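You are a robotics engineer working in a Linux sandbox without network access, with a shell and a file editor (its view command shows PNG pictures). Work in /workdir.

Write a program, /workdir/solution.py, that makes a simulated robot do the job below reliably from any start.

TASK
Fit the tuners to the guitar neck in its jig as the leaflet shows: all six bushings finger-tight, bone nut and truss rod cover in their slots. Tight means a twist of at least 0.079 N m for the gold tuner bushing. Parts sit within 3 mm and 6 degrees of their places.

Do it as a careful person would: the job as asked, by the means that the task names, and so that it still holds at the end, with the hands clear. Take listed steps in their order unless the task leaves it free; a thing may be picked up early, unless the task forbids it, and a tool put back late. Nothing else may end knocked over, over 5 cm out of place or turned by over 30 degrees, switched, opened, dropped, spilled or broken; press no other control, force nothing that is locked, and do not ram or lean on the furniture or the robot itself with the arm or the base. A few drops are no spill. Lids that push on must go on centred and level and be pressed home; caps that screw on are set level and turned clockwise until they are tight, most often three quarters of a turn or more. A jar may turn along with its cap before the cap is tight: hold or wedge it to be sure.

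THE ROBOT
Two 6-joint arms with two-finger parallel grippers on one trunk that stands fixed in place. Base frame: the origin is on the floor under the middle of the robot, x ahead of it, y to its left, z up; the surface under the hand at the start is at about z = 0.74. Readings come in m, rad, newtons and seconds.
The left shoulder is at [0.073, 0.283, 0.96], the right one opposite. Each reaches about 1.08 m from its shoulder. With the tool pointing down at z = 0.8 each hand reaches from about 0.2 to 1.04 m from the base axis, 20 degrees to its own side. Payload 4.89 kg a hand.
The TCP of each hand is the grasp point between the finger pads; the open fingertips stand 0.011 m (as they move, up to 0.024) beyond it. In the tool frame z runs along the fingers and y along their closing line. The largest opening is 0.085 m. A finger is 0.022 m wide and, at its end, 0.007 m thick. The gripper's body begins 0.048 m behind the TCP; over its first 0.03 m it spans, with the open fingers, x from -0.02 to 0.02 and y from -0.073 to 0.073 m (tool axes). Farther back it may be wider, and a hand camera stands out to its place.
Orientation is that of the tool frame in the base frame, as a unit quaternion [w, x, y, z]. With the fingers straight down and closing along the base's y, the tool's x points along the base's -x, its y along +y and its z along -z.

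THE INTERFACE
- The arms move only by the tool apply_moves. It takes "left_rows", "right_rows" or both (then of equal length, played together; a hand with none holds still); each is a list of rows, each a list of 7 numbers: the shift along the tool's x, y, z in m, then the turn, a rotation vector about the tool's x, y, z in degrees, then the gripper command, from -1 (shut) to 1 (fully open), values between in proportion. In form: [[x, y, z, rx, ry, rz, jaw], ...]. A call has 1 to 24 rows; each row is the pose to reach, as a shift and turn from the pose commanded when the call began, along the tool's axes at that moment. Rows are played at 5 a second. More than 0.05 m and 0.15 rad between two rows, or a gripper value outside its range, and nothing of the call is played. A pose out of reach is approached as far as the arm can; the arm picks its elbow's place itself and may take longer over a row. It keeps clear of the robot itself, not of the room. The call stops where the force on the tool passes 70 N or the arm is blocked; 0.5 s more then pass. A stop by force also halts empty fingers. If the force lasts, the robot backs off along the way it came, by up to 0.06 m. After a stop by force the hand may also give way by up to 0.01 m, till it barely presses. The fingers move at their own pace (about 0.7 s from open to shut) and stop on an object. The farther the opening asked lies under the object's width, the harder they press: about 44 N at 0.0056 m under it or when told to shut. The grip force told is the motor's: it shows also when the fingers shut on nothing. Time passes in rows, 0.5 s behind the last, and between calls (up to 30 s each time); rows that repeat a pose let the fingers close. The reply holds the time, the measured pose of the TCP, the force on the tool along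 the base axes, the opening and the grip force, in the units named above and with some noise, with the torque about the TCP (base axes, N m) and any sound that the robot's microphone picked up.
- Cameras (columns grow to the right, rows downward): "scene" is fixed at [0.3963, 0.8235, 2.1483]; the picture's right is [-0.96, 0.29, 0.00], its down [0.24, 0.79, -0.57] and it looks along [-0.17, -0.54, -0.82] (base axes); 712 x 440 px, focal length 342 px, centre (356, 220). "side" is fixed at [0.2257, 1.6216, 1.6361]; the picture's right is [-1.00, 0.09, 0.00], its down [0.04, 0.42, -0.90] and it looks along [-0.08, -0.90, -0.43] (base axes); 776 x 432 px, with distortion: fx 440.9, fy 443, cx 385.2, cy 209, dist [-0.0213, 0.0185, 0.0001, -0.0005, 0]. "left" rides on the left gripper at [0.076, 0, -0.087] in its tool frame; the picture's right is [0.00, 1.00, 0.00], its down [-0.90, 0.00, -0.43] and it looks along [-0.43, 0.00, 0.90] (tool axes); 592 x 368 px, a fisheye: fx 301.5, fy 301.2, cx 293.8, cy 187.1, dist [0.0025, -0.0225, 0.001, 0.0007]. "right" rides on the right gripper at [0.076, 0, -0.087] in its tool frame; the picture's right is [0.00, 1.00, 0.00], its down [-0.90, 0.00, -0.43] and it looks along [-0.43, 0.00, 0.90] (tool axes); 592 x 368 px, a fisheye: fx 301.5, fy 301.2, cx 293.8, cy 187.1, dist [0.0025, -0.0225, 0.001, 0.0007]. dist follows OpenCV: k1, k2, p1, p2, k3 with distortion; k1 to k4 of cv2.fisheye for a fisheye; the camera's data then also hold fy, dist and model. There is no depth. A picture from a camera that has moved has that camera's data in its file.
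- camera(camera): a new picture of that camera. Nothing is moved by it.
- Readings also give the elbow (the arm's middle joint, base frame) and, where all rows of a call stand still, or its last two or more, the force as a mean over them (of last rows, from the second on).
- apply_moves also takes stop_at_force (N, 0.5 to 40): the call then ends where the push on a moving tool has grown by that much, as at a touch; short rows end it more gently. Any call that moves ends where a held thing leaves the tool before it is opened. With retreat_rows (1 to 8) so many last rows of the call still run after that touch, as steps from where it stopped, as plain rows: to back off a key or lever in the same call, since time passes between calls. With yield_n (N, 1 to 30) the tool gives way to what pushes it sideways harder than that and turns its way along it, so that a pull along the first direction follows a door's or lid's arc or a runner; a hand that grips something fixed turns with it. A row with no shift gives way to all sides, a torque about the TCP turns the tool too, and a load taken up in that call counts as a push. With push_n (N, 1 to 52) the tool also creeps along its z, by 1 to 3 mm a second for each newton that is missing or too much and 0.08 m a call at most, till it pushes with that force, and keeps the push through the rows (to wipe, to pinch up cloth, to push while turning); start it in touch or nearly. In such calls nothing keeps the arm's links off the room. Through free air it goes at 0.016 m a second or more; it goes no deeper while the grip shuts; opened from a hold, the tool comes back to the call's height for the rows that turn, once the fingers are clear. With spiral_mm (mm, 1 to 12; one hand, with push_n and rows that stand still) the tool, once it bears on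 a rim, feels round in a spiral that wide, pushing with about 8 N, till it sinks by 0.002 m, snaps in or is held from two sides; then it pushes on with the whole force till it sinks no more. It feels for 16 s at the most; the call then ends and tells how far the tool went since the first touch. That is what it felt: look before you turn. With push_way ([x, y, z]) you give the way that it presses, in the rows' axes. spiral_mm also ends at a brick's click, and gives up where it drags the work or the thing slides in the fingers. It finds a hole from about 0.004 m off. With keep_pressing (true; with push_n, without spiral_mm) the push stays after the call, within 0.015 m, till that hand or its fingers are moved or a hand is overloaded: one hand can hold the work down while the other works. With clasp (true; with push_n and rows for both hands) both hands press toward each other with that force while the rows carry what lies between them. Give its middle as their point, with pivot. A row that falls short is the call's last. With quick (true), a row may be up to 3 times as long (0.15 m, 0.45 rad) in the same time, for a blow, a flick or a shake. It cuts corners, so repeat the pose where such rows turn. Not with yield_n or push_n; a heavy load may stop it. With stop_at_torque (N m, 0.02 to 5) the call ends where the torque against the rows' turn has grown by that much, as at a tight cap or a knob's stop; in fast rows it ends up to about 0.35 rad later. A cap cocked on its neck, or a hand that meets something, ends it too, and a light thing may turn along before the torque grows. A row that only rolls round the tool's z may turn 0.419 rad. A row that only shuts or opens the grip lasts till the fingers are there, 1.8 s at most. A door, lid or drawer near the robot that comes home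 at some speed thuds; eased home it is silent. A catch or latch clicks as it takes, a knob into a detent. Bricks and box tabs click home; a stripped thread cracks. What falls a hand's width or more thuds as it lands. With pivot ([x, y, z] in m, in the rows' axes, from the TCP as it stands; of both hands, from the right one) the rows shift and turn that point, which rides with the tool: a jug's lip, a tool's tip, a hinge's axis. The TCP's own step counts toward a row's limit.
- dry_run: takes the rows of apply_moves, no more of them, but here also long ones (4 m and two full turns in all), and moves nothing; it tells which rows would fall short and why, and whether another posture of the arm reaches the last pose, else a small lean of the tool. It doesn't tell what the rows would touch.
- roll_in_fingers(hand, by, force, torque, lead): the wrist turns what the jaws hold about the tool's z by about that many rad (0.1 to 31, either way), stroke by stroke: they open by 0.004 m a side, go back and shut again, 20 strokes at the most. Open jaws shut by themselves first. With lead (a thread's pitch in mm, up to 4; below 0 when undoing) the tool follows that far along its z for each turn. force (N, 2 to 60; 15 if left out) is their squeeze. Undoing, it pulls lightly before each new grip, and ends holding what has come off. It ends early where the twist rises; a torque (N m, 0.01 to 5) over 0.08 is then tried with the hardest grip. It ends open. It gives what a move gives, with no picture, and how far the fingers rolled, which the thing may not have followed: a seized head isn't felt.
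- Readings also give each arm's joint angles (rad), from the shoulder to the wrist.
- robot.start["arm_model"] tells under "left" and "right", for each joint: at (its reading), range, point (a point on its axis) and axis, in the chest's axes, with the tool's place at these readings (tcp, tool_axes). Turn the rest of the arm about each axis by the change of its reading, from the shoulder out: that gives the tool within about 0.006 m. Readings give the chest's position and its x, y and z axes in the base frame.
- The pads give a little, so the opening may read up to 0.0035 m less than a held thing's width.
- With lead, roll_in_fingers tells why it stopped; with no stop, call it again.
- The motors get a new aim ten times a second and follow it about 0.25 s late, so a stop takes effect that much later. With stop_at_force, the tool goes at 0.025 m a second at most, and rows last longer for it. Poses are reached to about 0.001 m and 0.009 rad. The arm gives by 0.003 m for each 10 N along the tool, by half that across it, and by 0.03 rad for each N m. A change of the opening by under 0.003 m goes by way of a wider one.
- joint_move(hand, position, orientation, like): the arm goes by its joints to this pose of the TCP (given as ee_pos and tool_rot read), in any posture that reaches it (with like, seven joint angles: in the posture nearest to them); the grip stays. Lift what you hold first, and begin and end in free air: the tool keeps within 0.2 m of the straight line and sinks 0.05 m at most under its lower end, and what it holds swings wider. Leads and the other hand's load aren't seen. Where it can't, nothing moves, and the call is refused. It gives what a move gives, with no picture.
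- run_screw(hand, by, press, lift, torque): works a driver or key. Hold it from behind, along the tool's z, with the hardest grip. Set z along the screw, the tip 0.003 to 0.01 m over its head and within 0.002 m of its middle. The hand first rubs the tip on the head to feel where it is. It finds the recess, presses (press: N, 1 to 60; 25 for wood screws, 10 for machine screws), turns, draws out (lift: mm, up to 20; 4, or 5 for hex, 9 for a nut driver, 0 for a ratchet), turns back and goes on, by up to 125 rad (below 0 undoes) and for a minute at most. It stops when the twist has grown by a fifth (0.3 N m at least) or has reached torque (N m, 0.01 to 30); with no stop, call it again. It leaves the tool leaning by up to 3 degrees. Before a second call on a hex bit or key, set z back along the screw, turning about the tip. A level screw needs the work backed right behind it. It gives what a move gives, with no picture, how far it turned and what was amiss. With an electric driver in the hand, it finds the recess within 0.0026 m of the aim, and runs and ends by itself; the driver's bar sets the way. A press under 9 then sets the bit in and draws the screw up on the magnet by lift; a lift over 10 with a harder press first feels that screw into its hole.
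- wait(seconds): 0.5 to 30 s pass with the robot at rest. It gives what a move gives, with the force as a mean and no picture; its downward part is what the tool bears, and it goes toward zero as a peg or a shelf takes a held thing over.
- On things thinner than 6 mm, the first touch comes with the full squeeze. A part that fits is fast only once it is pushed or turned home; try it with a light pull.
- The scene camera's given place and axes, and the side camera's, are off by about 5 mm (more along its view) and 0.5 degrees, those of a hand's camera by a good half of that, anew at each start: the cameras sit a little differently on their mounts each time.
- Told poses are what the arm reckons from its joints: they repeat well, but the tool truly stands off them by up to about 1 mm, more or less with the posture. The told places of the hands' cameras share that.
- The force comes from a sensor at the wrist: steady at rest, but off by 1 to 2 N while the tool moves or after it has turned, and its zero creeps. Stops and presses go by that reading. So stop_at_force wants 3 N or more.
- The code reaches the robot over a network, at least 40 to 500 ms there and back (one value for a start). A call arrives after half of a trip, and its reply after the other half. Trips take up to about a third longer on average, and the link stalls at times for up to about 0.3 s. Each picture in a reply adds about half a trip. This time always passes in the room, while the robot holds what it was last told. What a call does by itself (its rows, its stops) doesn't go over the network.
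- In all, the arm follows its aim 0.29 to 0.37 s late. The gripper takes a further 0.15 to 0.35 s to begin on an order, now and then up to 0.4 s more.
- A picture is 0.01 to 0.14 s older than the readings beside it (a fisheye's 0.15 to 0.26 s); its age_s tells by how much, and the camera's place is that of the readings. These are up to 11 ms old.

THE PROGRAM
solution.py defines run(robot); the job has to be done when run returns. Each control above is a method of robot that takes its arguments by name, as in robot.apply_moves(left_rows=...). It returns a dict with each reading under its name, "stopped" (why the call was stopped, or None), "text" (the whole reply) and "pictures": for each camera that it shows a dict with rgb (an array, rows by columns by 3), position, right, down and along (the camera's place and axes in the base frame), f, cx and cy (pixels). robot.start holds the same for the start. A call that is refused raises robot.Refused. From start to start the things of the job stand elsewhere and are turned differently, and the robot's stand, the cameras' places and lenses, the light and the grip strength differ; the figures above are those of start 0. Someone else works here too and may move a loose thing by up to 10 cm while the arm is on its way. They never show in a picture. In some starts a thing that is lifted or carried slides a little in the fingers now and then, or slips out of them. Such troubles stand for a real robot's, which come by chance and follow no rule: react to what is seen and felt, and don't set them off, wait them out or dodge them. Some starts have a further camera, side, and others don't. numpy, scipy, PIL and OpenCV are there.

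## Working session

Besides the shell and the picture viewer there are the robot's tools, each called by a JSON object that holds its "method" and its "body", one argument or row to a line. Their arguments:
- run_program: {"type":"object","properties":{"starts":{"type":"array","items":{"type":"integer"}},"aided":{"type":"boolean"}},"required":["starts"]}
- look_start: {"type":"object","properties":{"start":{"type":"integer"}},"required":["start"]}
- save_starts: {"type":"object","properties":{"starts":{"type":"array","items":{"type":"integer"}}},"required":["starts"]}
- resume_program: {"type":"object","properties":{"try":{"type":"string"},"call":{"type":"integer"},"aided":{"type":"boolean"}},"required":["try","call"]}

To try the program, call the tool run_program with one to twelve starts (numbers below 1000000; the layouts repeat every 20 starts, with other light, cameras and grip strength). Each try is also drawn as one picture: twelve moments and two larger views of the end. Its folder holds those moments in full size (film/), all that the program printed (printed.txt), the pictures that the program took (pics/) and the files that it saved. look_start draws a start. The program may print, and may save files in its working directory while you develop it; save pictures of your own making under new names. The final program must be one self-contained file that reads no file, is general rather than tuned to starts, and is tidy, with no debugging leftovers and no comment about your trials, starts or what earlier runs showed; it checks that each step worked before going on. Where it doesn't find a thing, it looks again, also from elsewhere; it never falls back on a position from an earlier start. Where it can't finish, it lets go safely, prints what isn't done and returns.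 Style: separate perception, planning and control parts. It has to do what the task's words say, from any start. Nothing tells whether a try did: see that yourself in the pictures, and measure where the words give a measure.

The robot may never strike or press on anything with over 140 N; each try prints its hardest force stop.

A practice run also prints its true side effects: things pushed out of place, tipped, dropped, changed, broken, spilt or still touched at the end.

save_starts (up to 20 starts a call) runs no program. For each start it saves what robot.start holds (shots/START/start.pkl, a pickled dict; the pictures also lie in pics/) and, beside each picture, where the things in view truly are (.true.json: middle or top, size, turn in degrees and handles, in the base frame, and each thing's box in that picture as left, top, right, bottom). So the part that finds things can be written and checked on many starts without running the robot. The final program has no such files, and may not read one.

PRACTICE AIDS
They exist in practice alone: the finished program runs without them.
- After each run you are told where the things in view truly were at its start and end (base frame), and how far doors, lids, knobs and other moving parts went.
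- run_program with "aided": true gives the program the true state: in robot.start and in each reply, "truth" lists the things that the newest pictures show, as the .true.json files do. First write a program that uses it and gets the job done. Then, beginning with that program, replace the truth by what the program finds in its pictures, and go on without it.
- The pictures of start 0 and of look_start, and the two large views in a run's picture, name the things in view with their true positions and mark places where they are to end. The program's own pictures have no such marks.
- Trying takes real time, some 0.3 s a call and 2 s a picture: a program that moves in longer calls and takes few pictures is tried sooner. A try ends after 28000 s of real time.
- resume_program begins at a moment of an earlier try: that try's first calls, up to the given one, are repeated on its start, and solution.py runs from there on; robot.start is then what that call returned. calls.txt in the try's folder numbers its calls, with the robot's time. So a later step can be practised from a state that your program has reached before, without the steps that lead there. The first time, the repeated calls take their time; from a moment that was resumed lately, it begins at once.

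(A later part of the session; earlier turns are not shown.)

```bash
cd /workdir; grep -v '^ *[0-9.]* #[0-9]* *< \(plausible\|locate\)' runs/022_start22/trace.txt | cut -c1-220 | sed -n 1,130p
```

```text
    0.0 #0     CHECKPOINT 0 {'tuner': 0, 'bushing': 0, 'nut': 0, 'cover': 0}
    0.0 #0     > survey 
    0.0 #0       > overlook 
    0.0 #0         > park right
    2.5 #1           . apply_moves right 8 {'quick': True} p [ 0.4194 -0.5501  0.9999] F [-0.1, -0.2, -0.6] o 0.0852 
    4.4 #2         . apply_moves left 4 {'quick': True} p [0.5    0.1499 1.1   ] F [-0.7, -0.6, 0.8] o 0.0852 
    4.4 #3         . camera left view 0
    4.4 #3       > sweep left
    7.2 #4         . apply_moves left 5 {'quick': True} p [0.4533 0.1939 0.9802] F [-0.8, -0.3, 0.7] o 0.0852 
    7.2 #5         . camera left view 1
   10.0 #6         . apply_moves left 5 {'quick': True} p [0.5937 0.1922 0.9793] F [-0.9, 0.0, 0.4] o 0.0852 
   10.0 #7         . camera left view 2
   12.7 #8         . apply_moves left 5 {'quick': True} p [0.733  0.1905 0.98  ] F [-1.1, -0.4, 0.2] o 0.0852 
   12.7 #9         . camera left view 3
   12.7 #9       < sweep  = [V, V, V] cpu 0.1
   12.7 #9       > sweep right
   12.7 #9         > park left
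   16.8 #10          . apply_moves left 12 {'quick': True} p [0.4204 0.5499 1.0017] F [0.0, -0.7, 0.7] o 0.0852 
   20.1 #11        . apply_moves right 11 {'quick': True} p [ 0.4502 -0.1162  0.9795] F [0.0, -0.5, -0.5] o 0.0852 
   20.1 #12        . camera right view 4
   22.7 #13        . apply_moves right 5 {'quick': True} p [ 0.5908 -0.1177  0.9798] F [-0.2, -0.1, -0.9] o 0.0852 
   22.7 #14        . camera right view 5
   25.5 #15        . apply_moves right 5 {'quick': True} p [ 0.7304 -0.1183  0.9805] F [-0.1, 0.1, 0.1] o 0.0852 
   25.5 #16        . camera right view 6
   25.5 #16      < sweep  = [V, V, V] cpu 0.1
   25.5 #16      > find_neck [V, V, V, V, V, V]
   25.5 #16      < find_neck  = P([ 0.5012 -0.1384  0.778 ] yaw 88.0 tilt 0.0) cpu 0.4
   29.3 #17      . apply_moves right 8 {'quick': True} p [ 0.5206 -0.1676  0.8466] F [-1.3, -0.4, 1.9] o 0.0852 
   29.3 #18      . camera right view 7
   32.1 #19      . apply_moves right 5 {'quick': True} p [ 0.512  -0.1454  0.8704] F [-1.5, -0.2, 0.7] o 0.0852 
   32.1 #20      . camera right view 8
   35.4 #21      . apply_moves right 8 {'quick': True} p [ 0.528  -0.1209  0.8378] F [1.2, -0.4, -1.2] o 0.0852 
   35.4 #22      . camera right view 9
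   38.3 #23      . apply_moves right 6 {'quick': True} p [ 0.4996 -0.1393  0.8534] F [1.4, 0.9, -2.1] o 0.0852 
   38.3 #24      . camera right view 10
   41.5 #25      . apply_moves right 7 {'quick': True} p [ 0.4822 -0.11    0.8465] F [3.2, 1.3, -4.3] o 0.0852 
   41.5 #26      . camera right view 11
   41.5 #26      < fit_headstock [V, V, V, V, V], P([ 0.5012 -0.1384  0.778 ] yaw 88.0 tilt 0.0) = P([ 0.4994 -0.1376  0.7781] yaw 88.6 tilt 0.0) cpu 0.4
   41.5 #26      > park right
   46.6 #27        . apply_moves right 15 {'quick': True} p [ 0.4191 -0.5499  1.0006] F [0.1, -0.4, -0.3] o 0.0852 
   51.1 #28      . apply_moves left 17 {'quick': True} p [ 0.4729 -0.1589  0.8468] F [-7.5, 2.3, 0.7] o 0.0852 
   51.1 #29      . camera left view 12
   53.8 #30      . apply_moves left 5 {'quick': True} p [ 0.4942 -0.1486  0.8706] F [-7.1, 3.6, 2.3] o 0.0852 
   53.8 #31      . camera left view 13
   57.0 #32      . apply_moves left 8 {'quick': True} p [ 0.5201 -0.1616  0.8378] F [-3.6, 0.3, -0.3] o 0.0852 
   57.0 #33      . camera left view 14
   60.0 #34      . apply_moves left 6 {'quick': True} p [ 0.4983 -0.1356  0.8537] F [-2.5, 0.5, 0.7] o 0.0852 
   60.0 #35      . camera left view 15
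   63.0 #36      . apply_moves left 7 {'quick': True} p [ 0.5255 -0.1153  0.8463] F [1.2, -1.8, -0.7] o 0.0852 
   63.0 #37      . camera left view 16
   63.0 #37      < fit_headstock [V, V, V, V, V], P([ 0.4994 -0.1376  0.7781] yaw 88.6 tilt 0.0) = P([ 0.4986 -0.1376  0.7782] yaw 89.0 tilt 0.0) cpu 0.4
   63.0 #37    jig P([ 0.6508 -0.0564  0.7735] yaw 89.9 tilt 0.0) tray P([0.6    0.1366 0.75  ] yaw 0.0 tilt 0.0) neck P([ 0.4986 -0.1376  0.7782] yaw 89.0 tilt 0.0) leaflet 14
   63.0 #37       Lead(None [0.9076 0.1629 0.752 ] s0.26 g1)
   63.0 #37       Lead(None [0.6801 0.0517 0.752 ] s0.24 g0)
   63.0 #37       Lead(None [0.5301 0.1654 0.752 ] s0.24 g0)
   63.0 #37       Lead(None [0.7364 0.2667 0.752 ] s0.21 g0)
   63.0 #37       Lead(None [0.7389 0.1542 0.752 ] s0.21 g1)
   63.0 #37       Lead(None [0.7439 0.0129 0.752 ] s0.20 g0)
   63.0 #37       Lead(None [0.6064 0.2367 0.752 ] s0.20 g1)
   63.0 #37       Lead(None [ 0.7651 -0.0896  0.752 ] s0.20 g0)
   63.0 #37       Lead(None [0.4526 0.2767 0.752 ] s0.20 g0)
   63.0 #37       Lead(None [0.4576 0.0842 0.752 ] s0.19 g0)
   63.0 #37       Lead(None [0.5426 0.2392 0.752 ] s0.19 g0)
   63.0 #37       Lead(None [0.4726 0.0679 0.752 ] s0.18 g0)
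   63.0 #37       Lead(None [0.7314 0.1529 0.752 ] s0.16 g0)
   63.0 #37       Lead(None [0.5364 0.1692 0.752 ] s0.15 g1)
   63.0 #37       Lead(None [0.4639 0.1879 0.752 ] s0.14 g0)
   63.0 #37       Lead(None [ 0.6089 -0.3446  0.752 ] s0.13 g0)
   63.0 #37       Lead(None [ 0.6189 -0.1996  0.752 ] s0.12 g0)
   63.0 #37       Lead(None [ 0.7301 -0.0946  0.752 ] s0.12 g0)
   63.0 #37       Lead(None [0.4051 0.0917 0.752 ] s0.12 g1)
   63.0 #37       Lead(None [0.4776 0.2517 0.752 ] s0.11 g0)
   63.0 #37       Lead(None [0.4639 0.1554 0.752 ] s0.11 g0)
   63.0 #37       Lead(None [0.4726 0.1079 0.752 ] s0.11 g0)
   63.0 #37       Lead(None [ 0.5951 -0.1996  0.752 ] s0.10 g0)
   63.0 #37       Lead(None [0.4589 0.1079 0.752 ] s0.10 g0)
   63.0 #37    CHECKPOINT 37 {'tuner': 0, 'bushing': 0, 'nut': 0, 'cover': 0}
   63.0 #37    > fit tuner
   63.0 #37      > find tuner
   68.6 #38        . apply_moves left 13 {'quick': True} p [0.6818 0.0315 0.823 ] F [-5.4, 1.9, 1.5] o 0.0852 
   68.6 #39        . camera left view 17
   71.6 #40        . apply_moves left 6 {'quick': True} p [0.7273 0.0215 0.8205] F [-2.1, 0.3, -0.1] o 0.0852 
   71.6 #41        . camera left view 18
   74.5 #42        . apply_moves left 6 {'quick': True} p [0.7003 0.0569 0.823 ] F [0.8, -0.6, 0.8] o 0.0852 
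   74.5 #43        . camera left view 19
   74.5 #43        > study [V, V, V], [0.6801 0.0517 0.752 ]
   74.5 #43           Lead(cover P([0.679  0.05   0.7402] yaw 19.3 tilt 0.0) s0.24 g0)
   80.0 #44        . apply_moves left 9 {'quick': True} p [0.5325 0.145  0.8229] F [-5.3, 2.1, 1.7] o 0.0852 
   80.0 #45        . camera left view 20
   82.9 #46        . apply_moves left 6 {'quick': True} p [0.579  0.1367 0.8205] F [-1.7, 0.6, 0.5] o 0.0852 
   82.9 #47        . camera left view 21
   85.8 #48        . apply_moves left 6 {'quick': True} p [0.5496 0.1717 0.8232] F [1.1, -0.7, -0.2] o 0.0852 
   85.8 #49        . camera left view 22
   85.8 #49        > study [V, V, V], [0.5301 0.1654 0.752 ]
   85.8 #49           Lead(bushing P([0.5319 0.1672 0.75  ] yaw 4.8 tilt 0.0) s0.21 g1)
   90.7 #50        . apply_moves left 8 {'quick': True} p [0.7441 0.2477 0.8234] F [-4.7, 1.0, 1.6] o 0.0852 
   90.7 #51        . camera left view 23
   93.5 #52        . apply_moves left 6 {'quick': True} p [0.791  0.2514 0.8202] F [-1.2, 0.5, 0.1] o 0.0852 
   93.5 #53        . camera left view 24
   96.4 #54        . apply_moves left 6 {'quick': True} p [0.7537 0.2782 0.8229] F [1.7, -1.5, 0.8] o 0.0852 
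   96.4 #55        . camera left view 25
   96.4 #55        > study [V, V, V], [0.7364 0.2667 0.752 ]
   96.4 #55           Lead(tuner P([0.7104 0.274  0.7406] yaw 75.1 tilt 1.0) s0.23 g0)
   96.4 #55      < find  = Lead(tuner P([0.7104 0.274  0.7406] yaw 75.1 tilt 1.0) s0.23 g0) cpu 4.6
   96.4 #55        middle [0.7229 0.2705 0.7608] TRUTH ['tuner [0.723 0.272 0.76 ] yaw 75.0 tilt 0']
   96.4 #55      < plan_handling _, [left, right], Lead(tuner P([0.7104 0.274  0.7406] yaw 75.1 tilt 1.0) s0.23 g0), [] = [Grasp(left tuner held [-0.5481 -0.     45.3857] z[ 0.02 -0.   -1.  ] w6.0 o18.0 c-0.20), None] cp
   96.4 #55      > jig left
  101.3 #56        . apply_moves left 11 {'quick': True} p [ 0.6489 -0.0769  0.845 ] F [-6.5, 2.7, 1.3] o 0.0852 
  101.3 #57        . camera left view 26
  104.8 #58        . apply_moves left 9 {'quick': True} p [ 0.6714 -0.054   0.8452] F [-0.1, -0.5, 0.6] o 0.0852 
  104.8 #59        . camera left view 27
  107.8 #60        . apply_moves left 6 {'quick': True} p [ 0.6933 -0.0937  0.8421] F [-2.9, 0.9, 0.2] o 0.0852 
  107.8 #61        . camera left view 28
  107.8 #61      < jig  = P([ 0.6499 -0.0569  0.7734] yaw 90.5 tilt 0.0) cpu 0.1
  107.8 #61      > pick Grasp(left tuner held [-0.5481 -0.     45.3857] z[ 0.02 -0.   -1.  ] w6.0 o18.0 c-0.20), Lead(tuner P([0.7104 0.274  0.7406] yaw 75.1 tilt 1.0) s0.23 g0)
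  111.6 #62        . apply_moves left 10 {'quick': True} p [0.7102 0.2743 0.8216] F [0.0, 0.0, -0.4] o 0.0180 
  111.6 #63        . camera left view 29
  113.9 #64        . apply_moves left 3  p [0.7098 0.2752 0.8036] F [-0.4, -0.2, 0.1] o 0.0180 
  117.2 #65        . apply_moves left 10 {'stop_at_force': 5} p [0.7098 0.2751 0.7859] F [0.0, -1.0, 0.9] o 0.0180 
  119.2 #66        . apply_moves left 2  p [0.7099 0.2751 0.7859] F [0.1, -0.9, 0.6] o 0.0060 
  120.9 #67        . apply_moves left 3  p [0.7098 0.2752 0.8058] F [0.3, -0.3, -0.2] o 0.0060 
  120.9 #67      > insert Grasp(left tuner held [-0.5481 -0.     45.3857] z[ 0.02 -0.   -1.  ] w6.0 o18.0 c-0.20)
  124.8 #68        . apply_moves left 14 {'quick': True} p [ 0.6726 -0.0952  0.8441] F [0.7, -0.8, -0.2] o 0.0060 
  124.8 #68        > check_hold Grasp(left tuner held [-0.5481 -0.     45.3857] z[ 0.02 -0.   -1.  ] w6.0 o18.0 c-0.20)
  124.8 #69          . camera left view 30
  124.8 #69          < fit_held V, tuner, P([-0.0005 -0.      0.0454] yaw 66.2 tilt 179.0) = P([-0.0005 -0.      0.0454] yaw 66.2 tilt 179.0) cpu 0.1
  124.8 #69        > feel_in left, P([ 0.6715 -0.0947  0.8148] yaw 24.3 tilt 179.0), 0.0015
  127.2 #70          . apply_moves left 3  p [ 0.6716 -0.0947  0.8286] F [0.9, -0.3, 0.0] o 0.0060 
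  131.2 #71          . apply_moves left 15 {'stop_at_force': 4} p [ 0.6719 -0.0947  0.8154] F [-0.7, -0.2, 1.0] o 0.0060 stopped in row 15 (left hand): the force on the tool changed by as much as was asked; the commanded
  131.2 #71        < feel_in  = True cpu 0.0
```

View /workdir/start0/pics/000_scene.png

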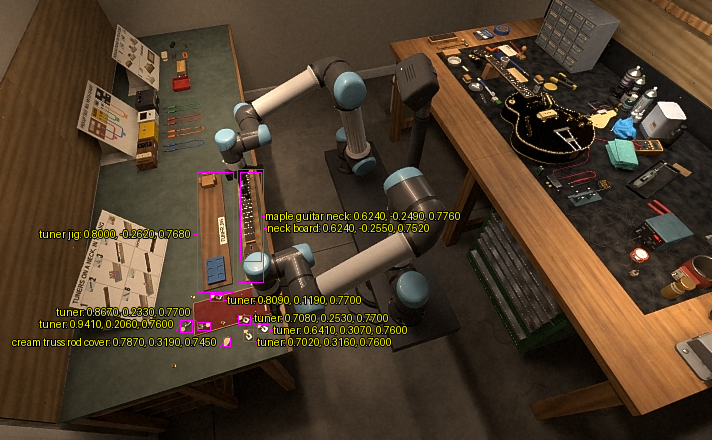

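```bash
cd /workdir; grep -v '^ *[0-9.]* #[0-9]* *< \(plausible\|locate\)' runs/022_start22/trace.txt | awk '/> fit_neck/{f=1} f{print} /> reach_for_hexagon/{c++; if(c==2) exit}' | cut -c1-230 | grep -v '\. camera' | head -110
```

```text
  394.1 #201   > fit_neck 
  394.1 #201     > jig left
  394.1 #201     < jig  = P([ 0.6499 -0.0569  0.7734] yaw 90.5 tilt 0.0) cpu 0.0
  394.1 #201     > pick_neck right
  394.1 #201       > park left
  400.1 #202         . apply_moves left 20 {'quick': True} p [0.4207 0.5499 1.0006] F [2.1, -1.7, -0.3] o 0.0139 
  403.4 #203       . apply_moves right 11 {'quick': True} p [ 0.5151 -0.1437  0.8533] F [-1.3, -1.2, 0.5] o 0.0852 
  406.9 #205       . apply_moves right 9 {'quick': True} p [ 0.5022 -0.1191  0.8531] F [1.9, 0.4, -3.2] o 0.0852 
  406.9 #206       < fit_headstock [V, V], P([ 0.4986 -0.1376  0.7782] yaw 89.0 tilt 0.0) = P([ 0.4992 -0.1375  0.7781] yaw 88.6 tilt 0.0) cpu 0.1
  410.3 #207       . apply_moves right 8 {'quick': True} p [ 0.4931 -0.4076  0.8329] F [2.4, 0.9, -3.2] o 0.0804 
  414.9 #208       . apply_moves right 18 {'stop_at_force': 6} p [ 0.4925 -0.4073  0.7836] F [-0.2, -0.5, 0.6] o 0.0804 
  417.7 #209       . apply_moves right 2  p [ 0.4929 -0.4073  0.7836] F [0.3, -0.8, 1.2] o 0.0476 
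  420.1 #210       . apply_moves right 7  p [ 0.493  -0.4073  0.814 ] F [-0.4, -0.5, -4.6] o 0.0476 
  420.1 #210     < pick_neck  = Grasp(right neck held [-270.    0.    6.] z[ 0.  0. -1.] w50.0 o80.0 c0.00) cpu 0.2
  424.4 #211     . apply_moves right 16  p [ 0.6528 -0.3275  0.8361] F [-0.2, -0.7, -5.0] o 0.0476 
  424.4 #211     > guide_neck Grasp(right neck held [-270.    0.    6.] z[ 0.  0. -1.] w50.0 o80.0 c0.00), P([ 0.6499 -0.0569  0.8304] yaw 90.5 tilt 0.0)
  424.4 #211       > watch_neck Grasp(right neck held [-270.    0.    6.] z[ 0.  0. -1.] w50.0 o80.0 c0.00)
  428.7 #212         . apply_moves left 16 {'quick': True} p [ 0.6621 -0.0773  0.9095] F [-0.6, 0.5, 0.9] o 0.0848 
  432.0 #214         . apply_moves left 8 {'quick': True} p [ 0.6674 -0.0538  0.9175] F [3.6, -2.5, 0.6] o 0.0848 
  432.0 #215         < fit_headstock [V, V], P([ 0.652  -0.0575  0.8305] yaw 90.2 tilt 0.3), [9, 9, 9, 2, 3, 3] = P([ 0.6521 -0.0578  0.8304] yaw 90.4 tilt 0.4) cpu 0.2
  432.0 #215       < watch_neck  = P([ 0.6521 -0.0578  0.8304] yaw 90.1 tilt 0.3) cpu 0.2
  434.3 #216       . apply_moves right 2  p [ 0.652  -0.3266  0.8362] F [0.4, 0.0, -5.0] o 0.0476 
  434.3 #216     < guide_neck  = 0.0024 cpu 0.2
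  434.3 #216     > guide_neck Grasp(right neck held [-269.65     -0.0762    6.0419] z[-0. -0. -1.] w50.0 o80.0 c0.00), P([ 0.6499 -0.0569  0.8304] yaw 90.5 tilt 0.0)
  434.3 #216       > watch_neck Grasp(right neck held [-269.65     -0.0762    6.0419] z[-0. -0. -1.] w50.0 o80.0 c0.00)
  437.1 #217         . apply_moves left 8 {'quick': True} p [ 0.6589 -0.0766  0.9094] F [-1.3, 0.6, 0.9] o 0.0848 
  440.4 #219         . apply_moves left 8 {'quick': True} p [ 0.6637 -0.0531  0.9172] F [4.0, -2.3, -0.2] o 0.0848 
  440.4 #220         < fit_headstock [V, V], P([ 0.649  -0.057   0.8302] yaw 90.6 tilt 0.2), [9, 9, 9, 2, 3, 3] = P([ 0.6494 -0.0566  0.8294] yaw 91.0 tilt 0.7) cpu 0.2
  440.4 #220       < watch_neck  = P([ 0.6494 -0.0566  0.8294] yaw 90.6 tilt 0.2) cpu 0.2
  442.7 #221       . apply_moves right 2  p [ 0.6527 -0.3276  0.8364] F [-0.3, -0.5, -5.2] o 0.0476 
  444.2 #222       . apply_moves right 2  p [ 0.6524 -0.3266  0.836 ] F [-0.3, -0.5, -5.2] o 0.0476 
  445.7 #223       . apply_moves right 2  p [ 0.6525 -0.3269  0.8369] F [-0.5, 0.6, -5.1] o 0.0476 
  445.7 #223     < guide_neck  = 0.0007 cpu 0.2
  451.2 #224     . apply_moves right 24 {'stop_at_force': 4.0} p [ 0.6517 -0.3271  0.8063] F [-0.8, -1.2, -4.8] o 0.0476 stopped in row 23 (right hand): the force on the tool changed by as much as was asked; the commanded pose now
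  451.2 #224     > watch_neck Grasp(right neck held [-270.0357   -0.3911    6.8013] z[-0. -0. -1.] w50.0 o80.0 c0.00)
  454.0 #225       . apply_moves left 8 {'quick': True} p [ 0.6599 -0.0759  0.879 ] F [-0.9, -0.2, 1.1] o 0.0848 
  457.4 #227       . apply_moves left 8 {'quick': True} p [ 0.6648 -0.0538  0.8868] F [4.2, -1.7, 0.5] o 0.0848 
  457.4 #228       < fit_headstock [V, V], P([ 0.6502 -0.0571  0.7999] yaw 90.3 tilt 0.1), [9, 9, 9, 2, 3, 3] = P([ 0.65   -0.0571  0.7962] yaw 90.7 tilt 1.2) cpu 0.1
  457.4 #228     < watch_neck  = P([ 0.65   -0.0571  0.7962] yaw 90.4 tilt 0.9) cpu 0.2
  457.4 #228     > let_go right, 0.0800
  460.3 #229       . apply_moves right 2  p [ 0.6517 -0.3271  0.8065] F [0.2, -0.3, -0.3] o 0.0801 
  462.4 #230       . apply_moves right 5  p [ 0.652  -0.3273  0.8412] F [0.4, -0.3, 0.0] o 0.0801 
  462.4 #230     > jig right
  462.4 #230       > park left
  467.3 #231         . apply_moves left 19 {'quick': True} p [0.4194 0.5505 1.    ] F [2.5, -1.6, 0.2] o 0.0848 
  470.4 #232       . apply_moves right 10 {'quick': True} p [ 0.6668 -0.0637  0.8703] F [-3.4, -1.9, 4.2] o 0.0801 
  473.9 #234       . apply_moves right 9 {'quick': True} p [ 0.6537 -0.0387  0.8703] F [-0.5, -0.5, 0.8] o 0.0801 
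  476.8 #236       . apply_moves right 6 {'quick': True} p [ 0.6985 -0.0288  0.867 ] F [-1.5, -1.0, 2.2] o 0.0801 
  476.8 #237       < fit_headstock [V, V, V], P([ 0.6499 -0.0569  0.7954] yaw 90.5 tilt 0.0), [4, 4, 4, 0, 0, 2] = P([ 0.6517 -0.0571  0.796 ] yaw 89.9 tilt 0.0) cpu 0.2
  476.8 #237     < jig  = P([ 0.6517 -0.0571  0.774 ] yaw 89.9 tilt 0.0) cpu 0.3
  476.8 #237     > jig left
  476.8 #237       > park right
  482.1 #238         . apply_moves right 17 {'quick': True} p [ 0.421  -0.5502  1.0008] F [-2.5, -0.8, 3.0] o 0.0801 
  486.4 #239       . apply_moves left 16 {'quick': True} p [ 0.6487 -0.0773  0.8659] F [-3.1, 1.0, 1.5] o 0.0848 
  489.9 #241       . apply_moves left 9 {'quick': True} p [ 0.6706 -0.055   0.8666] F [3.0, -1.9, 0.0] o 0.0848 
  492.8 #243       . apply_moves left 6 {'quick': True} p [ 0.6935 -0.0939  0.8638] F [0.3, 0.4, 0.2] o 0.0848 
  492.8 #244       < fit_headstock [V, V, V], P([ 0.6499 -0.0569  0.7954] yaw 90.5 tilt 0.0), [4, 4, 4, 0, 0, 2] = P([ 0.6507 -0.0574  0.7956] yaw 90.4 tilt 0.0) cpu 0.2
  492.8 #244     < jig  = P([ 0.6506 -0.0574  0.7736] yaw 90.4 tilt 0.0) cpu 0.3
  492.8 #244   CHECKPOINT 244 {'tuner': 6, 'bushing': 0, 'nut': 0, 'cover': 0}
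  492.8 #244   > fit bushing
  492.8 #244     > find bushing
  496.7 #245       . apply_moves left 10 {'quick': True} p [0.5342 0.1475 0.8261] F [-2.5, 1.0, 1.4] o 0.0848 
  499.6 #247       . apply_moves left 6 {'quick': True} p [0.5819 0.1385 0.8237] F [0.8, -0.7, 0.0] o 0.0848 
  502.5 #249       . apply_moves left 6 {'quick': True} p [0.5515 0.1734 0.8269] F [3.7, -2.1, 0.5] o 0.0848 
  502.5 #250       > study [V, V, V], [0.5319 0.1672 0.7555]
  502.5 #250          Lead(bushing P([0.5319 0.1672 0.75  ] yaw 5.0 tilt 0.0) s0.21 g1)
  502.5 #250     < find  = Lead(bushing P([0.5319 0.1672 0.75  ] yaw 5.0 tilt 0.0) s0.21 g1) cpu 0.6
  502.5 #250       middle [0.5319 0.1672 0.7555] TRUTH ['gold tuner bushing [0.532 0.168 0.755] yaw -56.0 tilt 0']
  502.5 #250     < plan_handling _, [left, right], Lead(bushing P([0.5319 0.1672 0.75  ] yaw 5.0 tilt 0.0) s0.21 g1), [] = [Grasp(left bushing held [-0.      0.     29.8664] z[ 0.  0. -1.] w11.8 o23.8 c-0.20), None] cpu 0.1
  502.5 #250     > jig left
  502.5 #250     < jig  = P([ 0.6506 -0.0574  0.7736] yaw 90.4 tilt 0.0) cpu 0.0
  502.5 #250     > pick Grasp(left bushing held [-0.      0.     29.8664] z[ 0.  0. -1.] w11.8 o23.8 c-0.20), Lead(bushing P([0.5319 0.1672 0.75  ] yaw 5.0 tilt 0.0) s0.21 g1)
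  505.9 #251       . apply_moves left 5 {'quick': True} p [0.532  0.1671 0.8155] F [2.4, -1.5, -0.1] o 0.0240 
  508.2 #253       . apply_moves left 3  p [0.5323 0.1677 0.7973] F [2.5, -1.6, 0.0] o 0.0240 
  511.3 #254       . apply_moves left 10 {'stop_at_force': 5} p [0.5322 0.1676 0.7794] F [0.2, 0.0, 0.3] o 0.0240 
  513.4 #255       . apply_moves left 2  p [0.5322 0.1676 0.7795] F [0.0, -0.2, -0.1] o 0.0136 
  515.1 #256       . apply_moves left 3  p [0.532  0.1678 0.7995] F [-0.6, -0.4, -0.1] o 0.0136 
  515.1 #256     > insert Grasp(left bushing held [-0.      0.     29.8664] z[ 0.  0. -1.] w11.8 o23.8 c-0.20)
  518.4 #257       . apply_moves left 11 {'quick': True} p [ 0.6716 -0.0954  0.8586] F [-2.4, 0.7, -0.5] o 0.0136 
  518.4 #257       > check_hold Grasp(left bushing held [-0.      0.     29.8664] z[ 0.  0. -1.] w11.8 o23.8 c-0.20)
  518.4 #258         < fit_held V, bushing, P([-0.      0.      0.0299] yaw 0.0 tilt 180.0) = P([0.0002 0.     0.03  ] yaw -8.4 tilt 176.1) cpu 0.0
  518.4 #258       > feel_in left, P([ 0.6703 -0.0945  0.8286] yaw -21.2 tilt 176.1), 0.0040
  520.7 #259         . apply_moves left 3  p [ 0.6697 -0.0947  0.8429] F [-2.4, 1.2, 0.3] o 0.0136 
  522.2 #260         . apply_moves left 2  p [ 0.6706 -0.094   0.8419] F [-2.6, 0.2, 0.3] o 0.0136 
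  523.7 #261         . apply_moves left 2  p [ 0.6704 -0.0939  0.8428] F [-2.2, 0.3, -0.1] o 0.0136 
  527.8 #262         . apply_moves left 15 {'stop_at_force': 4} p [ 0.6701 -0.0944  0.8284] F [0.3, 0.7, 1.5] o 0.0136 stopped in row 15 (left hand): the force on the tool changed by as much as was asked; the commanded pose now li
  527.8 #262       < feel_in  = True cpu 0.0
  527.8 #262       > let_go left, 0.0198
  529.9 #263         . apply_moves left 2  p [ 0.6701 -0.0944  0.8284] F [-0.1, 0.5, 0.5] o 0.0196 
  532.0 #264         . apply_moves left 5  p [ 0.6679 -0.094   0.8632] F [0.6, 0.1, -0.2] o 0.0196 
  532.0 #264       > inspect left, bushing, [P([-0.038 -0.021  0.025] yaw -120.0 tilt 0.0)]
  534.5 #265         . apply_moves left 7 {'quick': True} p [ 0.67   -0.1158  0.8754] F [-2.9, 2.9, 0.9] o 0.0196 
  538.0 #267         . apply_moves left 9 {'quick': True} p [ 0.6924 -0.0937  0.8755] F [3.0, -0.4, 0.6] o 0.0196 
  538.0 #268       < inspect  = [P([-0.0379 -0.0204  0.0252] yaw -65.0 tilt 0.7)] cpu 0.1
  538.0 #268         off [0.1355 0.653  0.2289] deg 55.1 tilt 0.7 seat [ 0.6719 -0.0953  0.8041] TRUTH ['gold tuner bushing [ 0.672 -0.094  0.804] yaw -90.0 tilt 0']
  538.0 #268   CHECKPOINT 268 {'tuner': 6, 'bushing': 1, 'nut': 0, 'cover': 0}
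  538.0 #268   > tighten 0
  538.0 #268     > jig left
  538.0 #268     < jig  = P([ 0.6506 -0.0574  0.7736] yaw 90.4 tilt 0.0) cpu 0.0
  538.0 #268     > inspect left, bushing, [P([-0.038 -0.021  0.025] yaw 0.0 tilt 0.0)]
  541.5 #269       . apply_moves left 9 {'quick': True} p [ 0.6701 -0.1155  0.8752] F [-3.5, 2.9, 0.7] o 0.0196 
  545.1 #271       . apply_moves left 9 {'quick': True} p [ 0.6921 -0.0939  0.8754] F [2.8, -0.5, 0.5] o 0.0196 
  545.1 #272     < inspect  = [P([-0.0379 -0.0204  0.025 ] yaw 54.1 tilt 0.4)] cpu 0.1
  545.1 #272       off [0.144  0.6595 0.0183] deg 54.1 tilt 0.4 seat [ 0.6719 -0.0953  0.8041] TRUTH ['gold tuner bushing [ 0.672 -0.094  0.804] yaw -90.0 tilt 0']
  545.1 #272     > reach_for_hexagon left, P([ 0.6713 -0.0952  0.7986] yaw 144.5 tilt 0.0)
  548.1 #273       . apply_moves left 6 {'quick': True} p [ 0.6712 -0.0946  0.8488] F [-0.3, 1.0, 0.7] o 0.0216 
  551.7 #274       . apply_moves left 12 {'stop_at_force': 5} p [ 0.6716 -0.0951  0.8283] F [-0.2, -0.1, 0.1] o 0.0216 
  616.5 #275     . roll_in_fingers left 0 {'hand': 'left', 'by': 30.0, 'force': 15, 'torque': 0.16, 'lead': 1.0} p [ 0.6712 -0.0943  0.8256] F [-4.7, 1.4, -0.2] o 0.0216  fingers rolled: 18.326
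  679.2 #276     . roll_in_fingers left 0 {'hand': 'left', 'by': 28.373111843077517, 'force': 15, 'torque': 0.16, 'lead': 1.0} p [ 0.6704 -0.0946  0.8225] F [-4.2, 2.0, 0.0] o 0.0213  fingers rolled: 15.708
  714.8 #277     . roll_in_fingers left 0 {'hand': 'left', 'by': 12.665111843077517, 'force': 15, 'torque': 0.16, 'lead': 1.0} p [ 0.6711 -0.0946  0.8217] F [1.0, -0.1, -0.5] o 0.0192 the twist at the wrist rose to the torque aske
```

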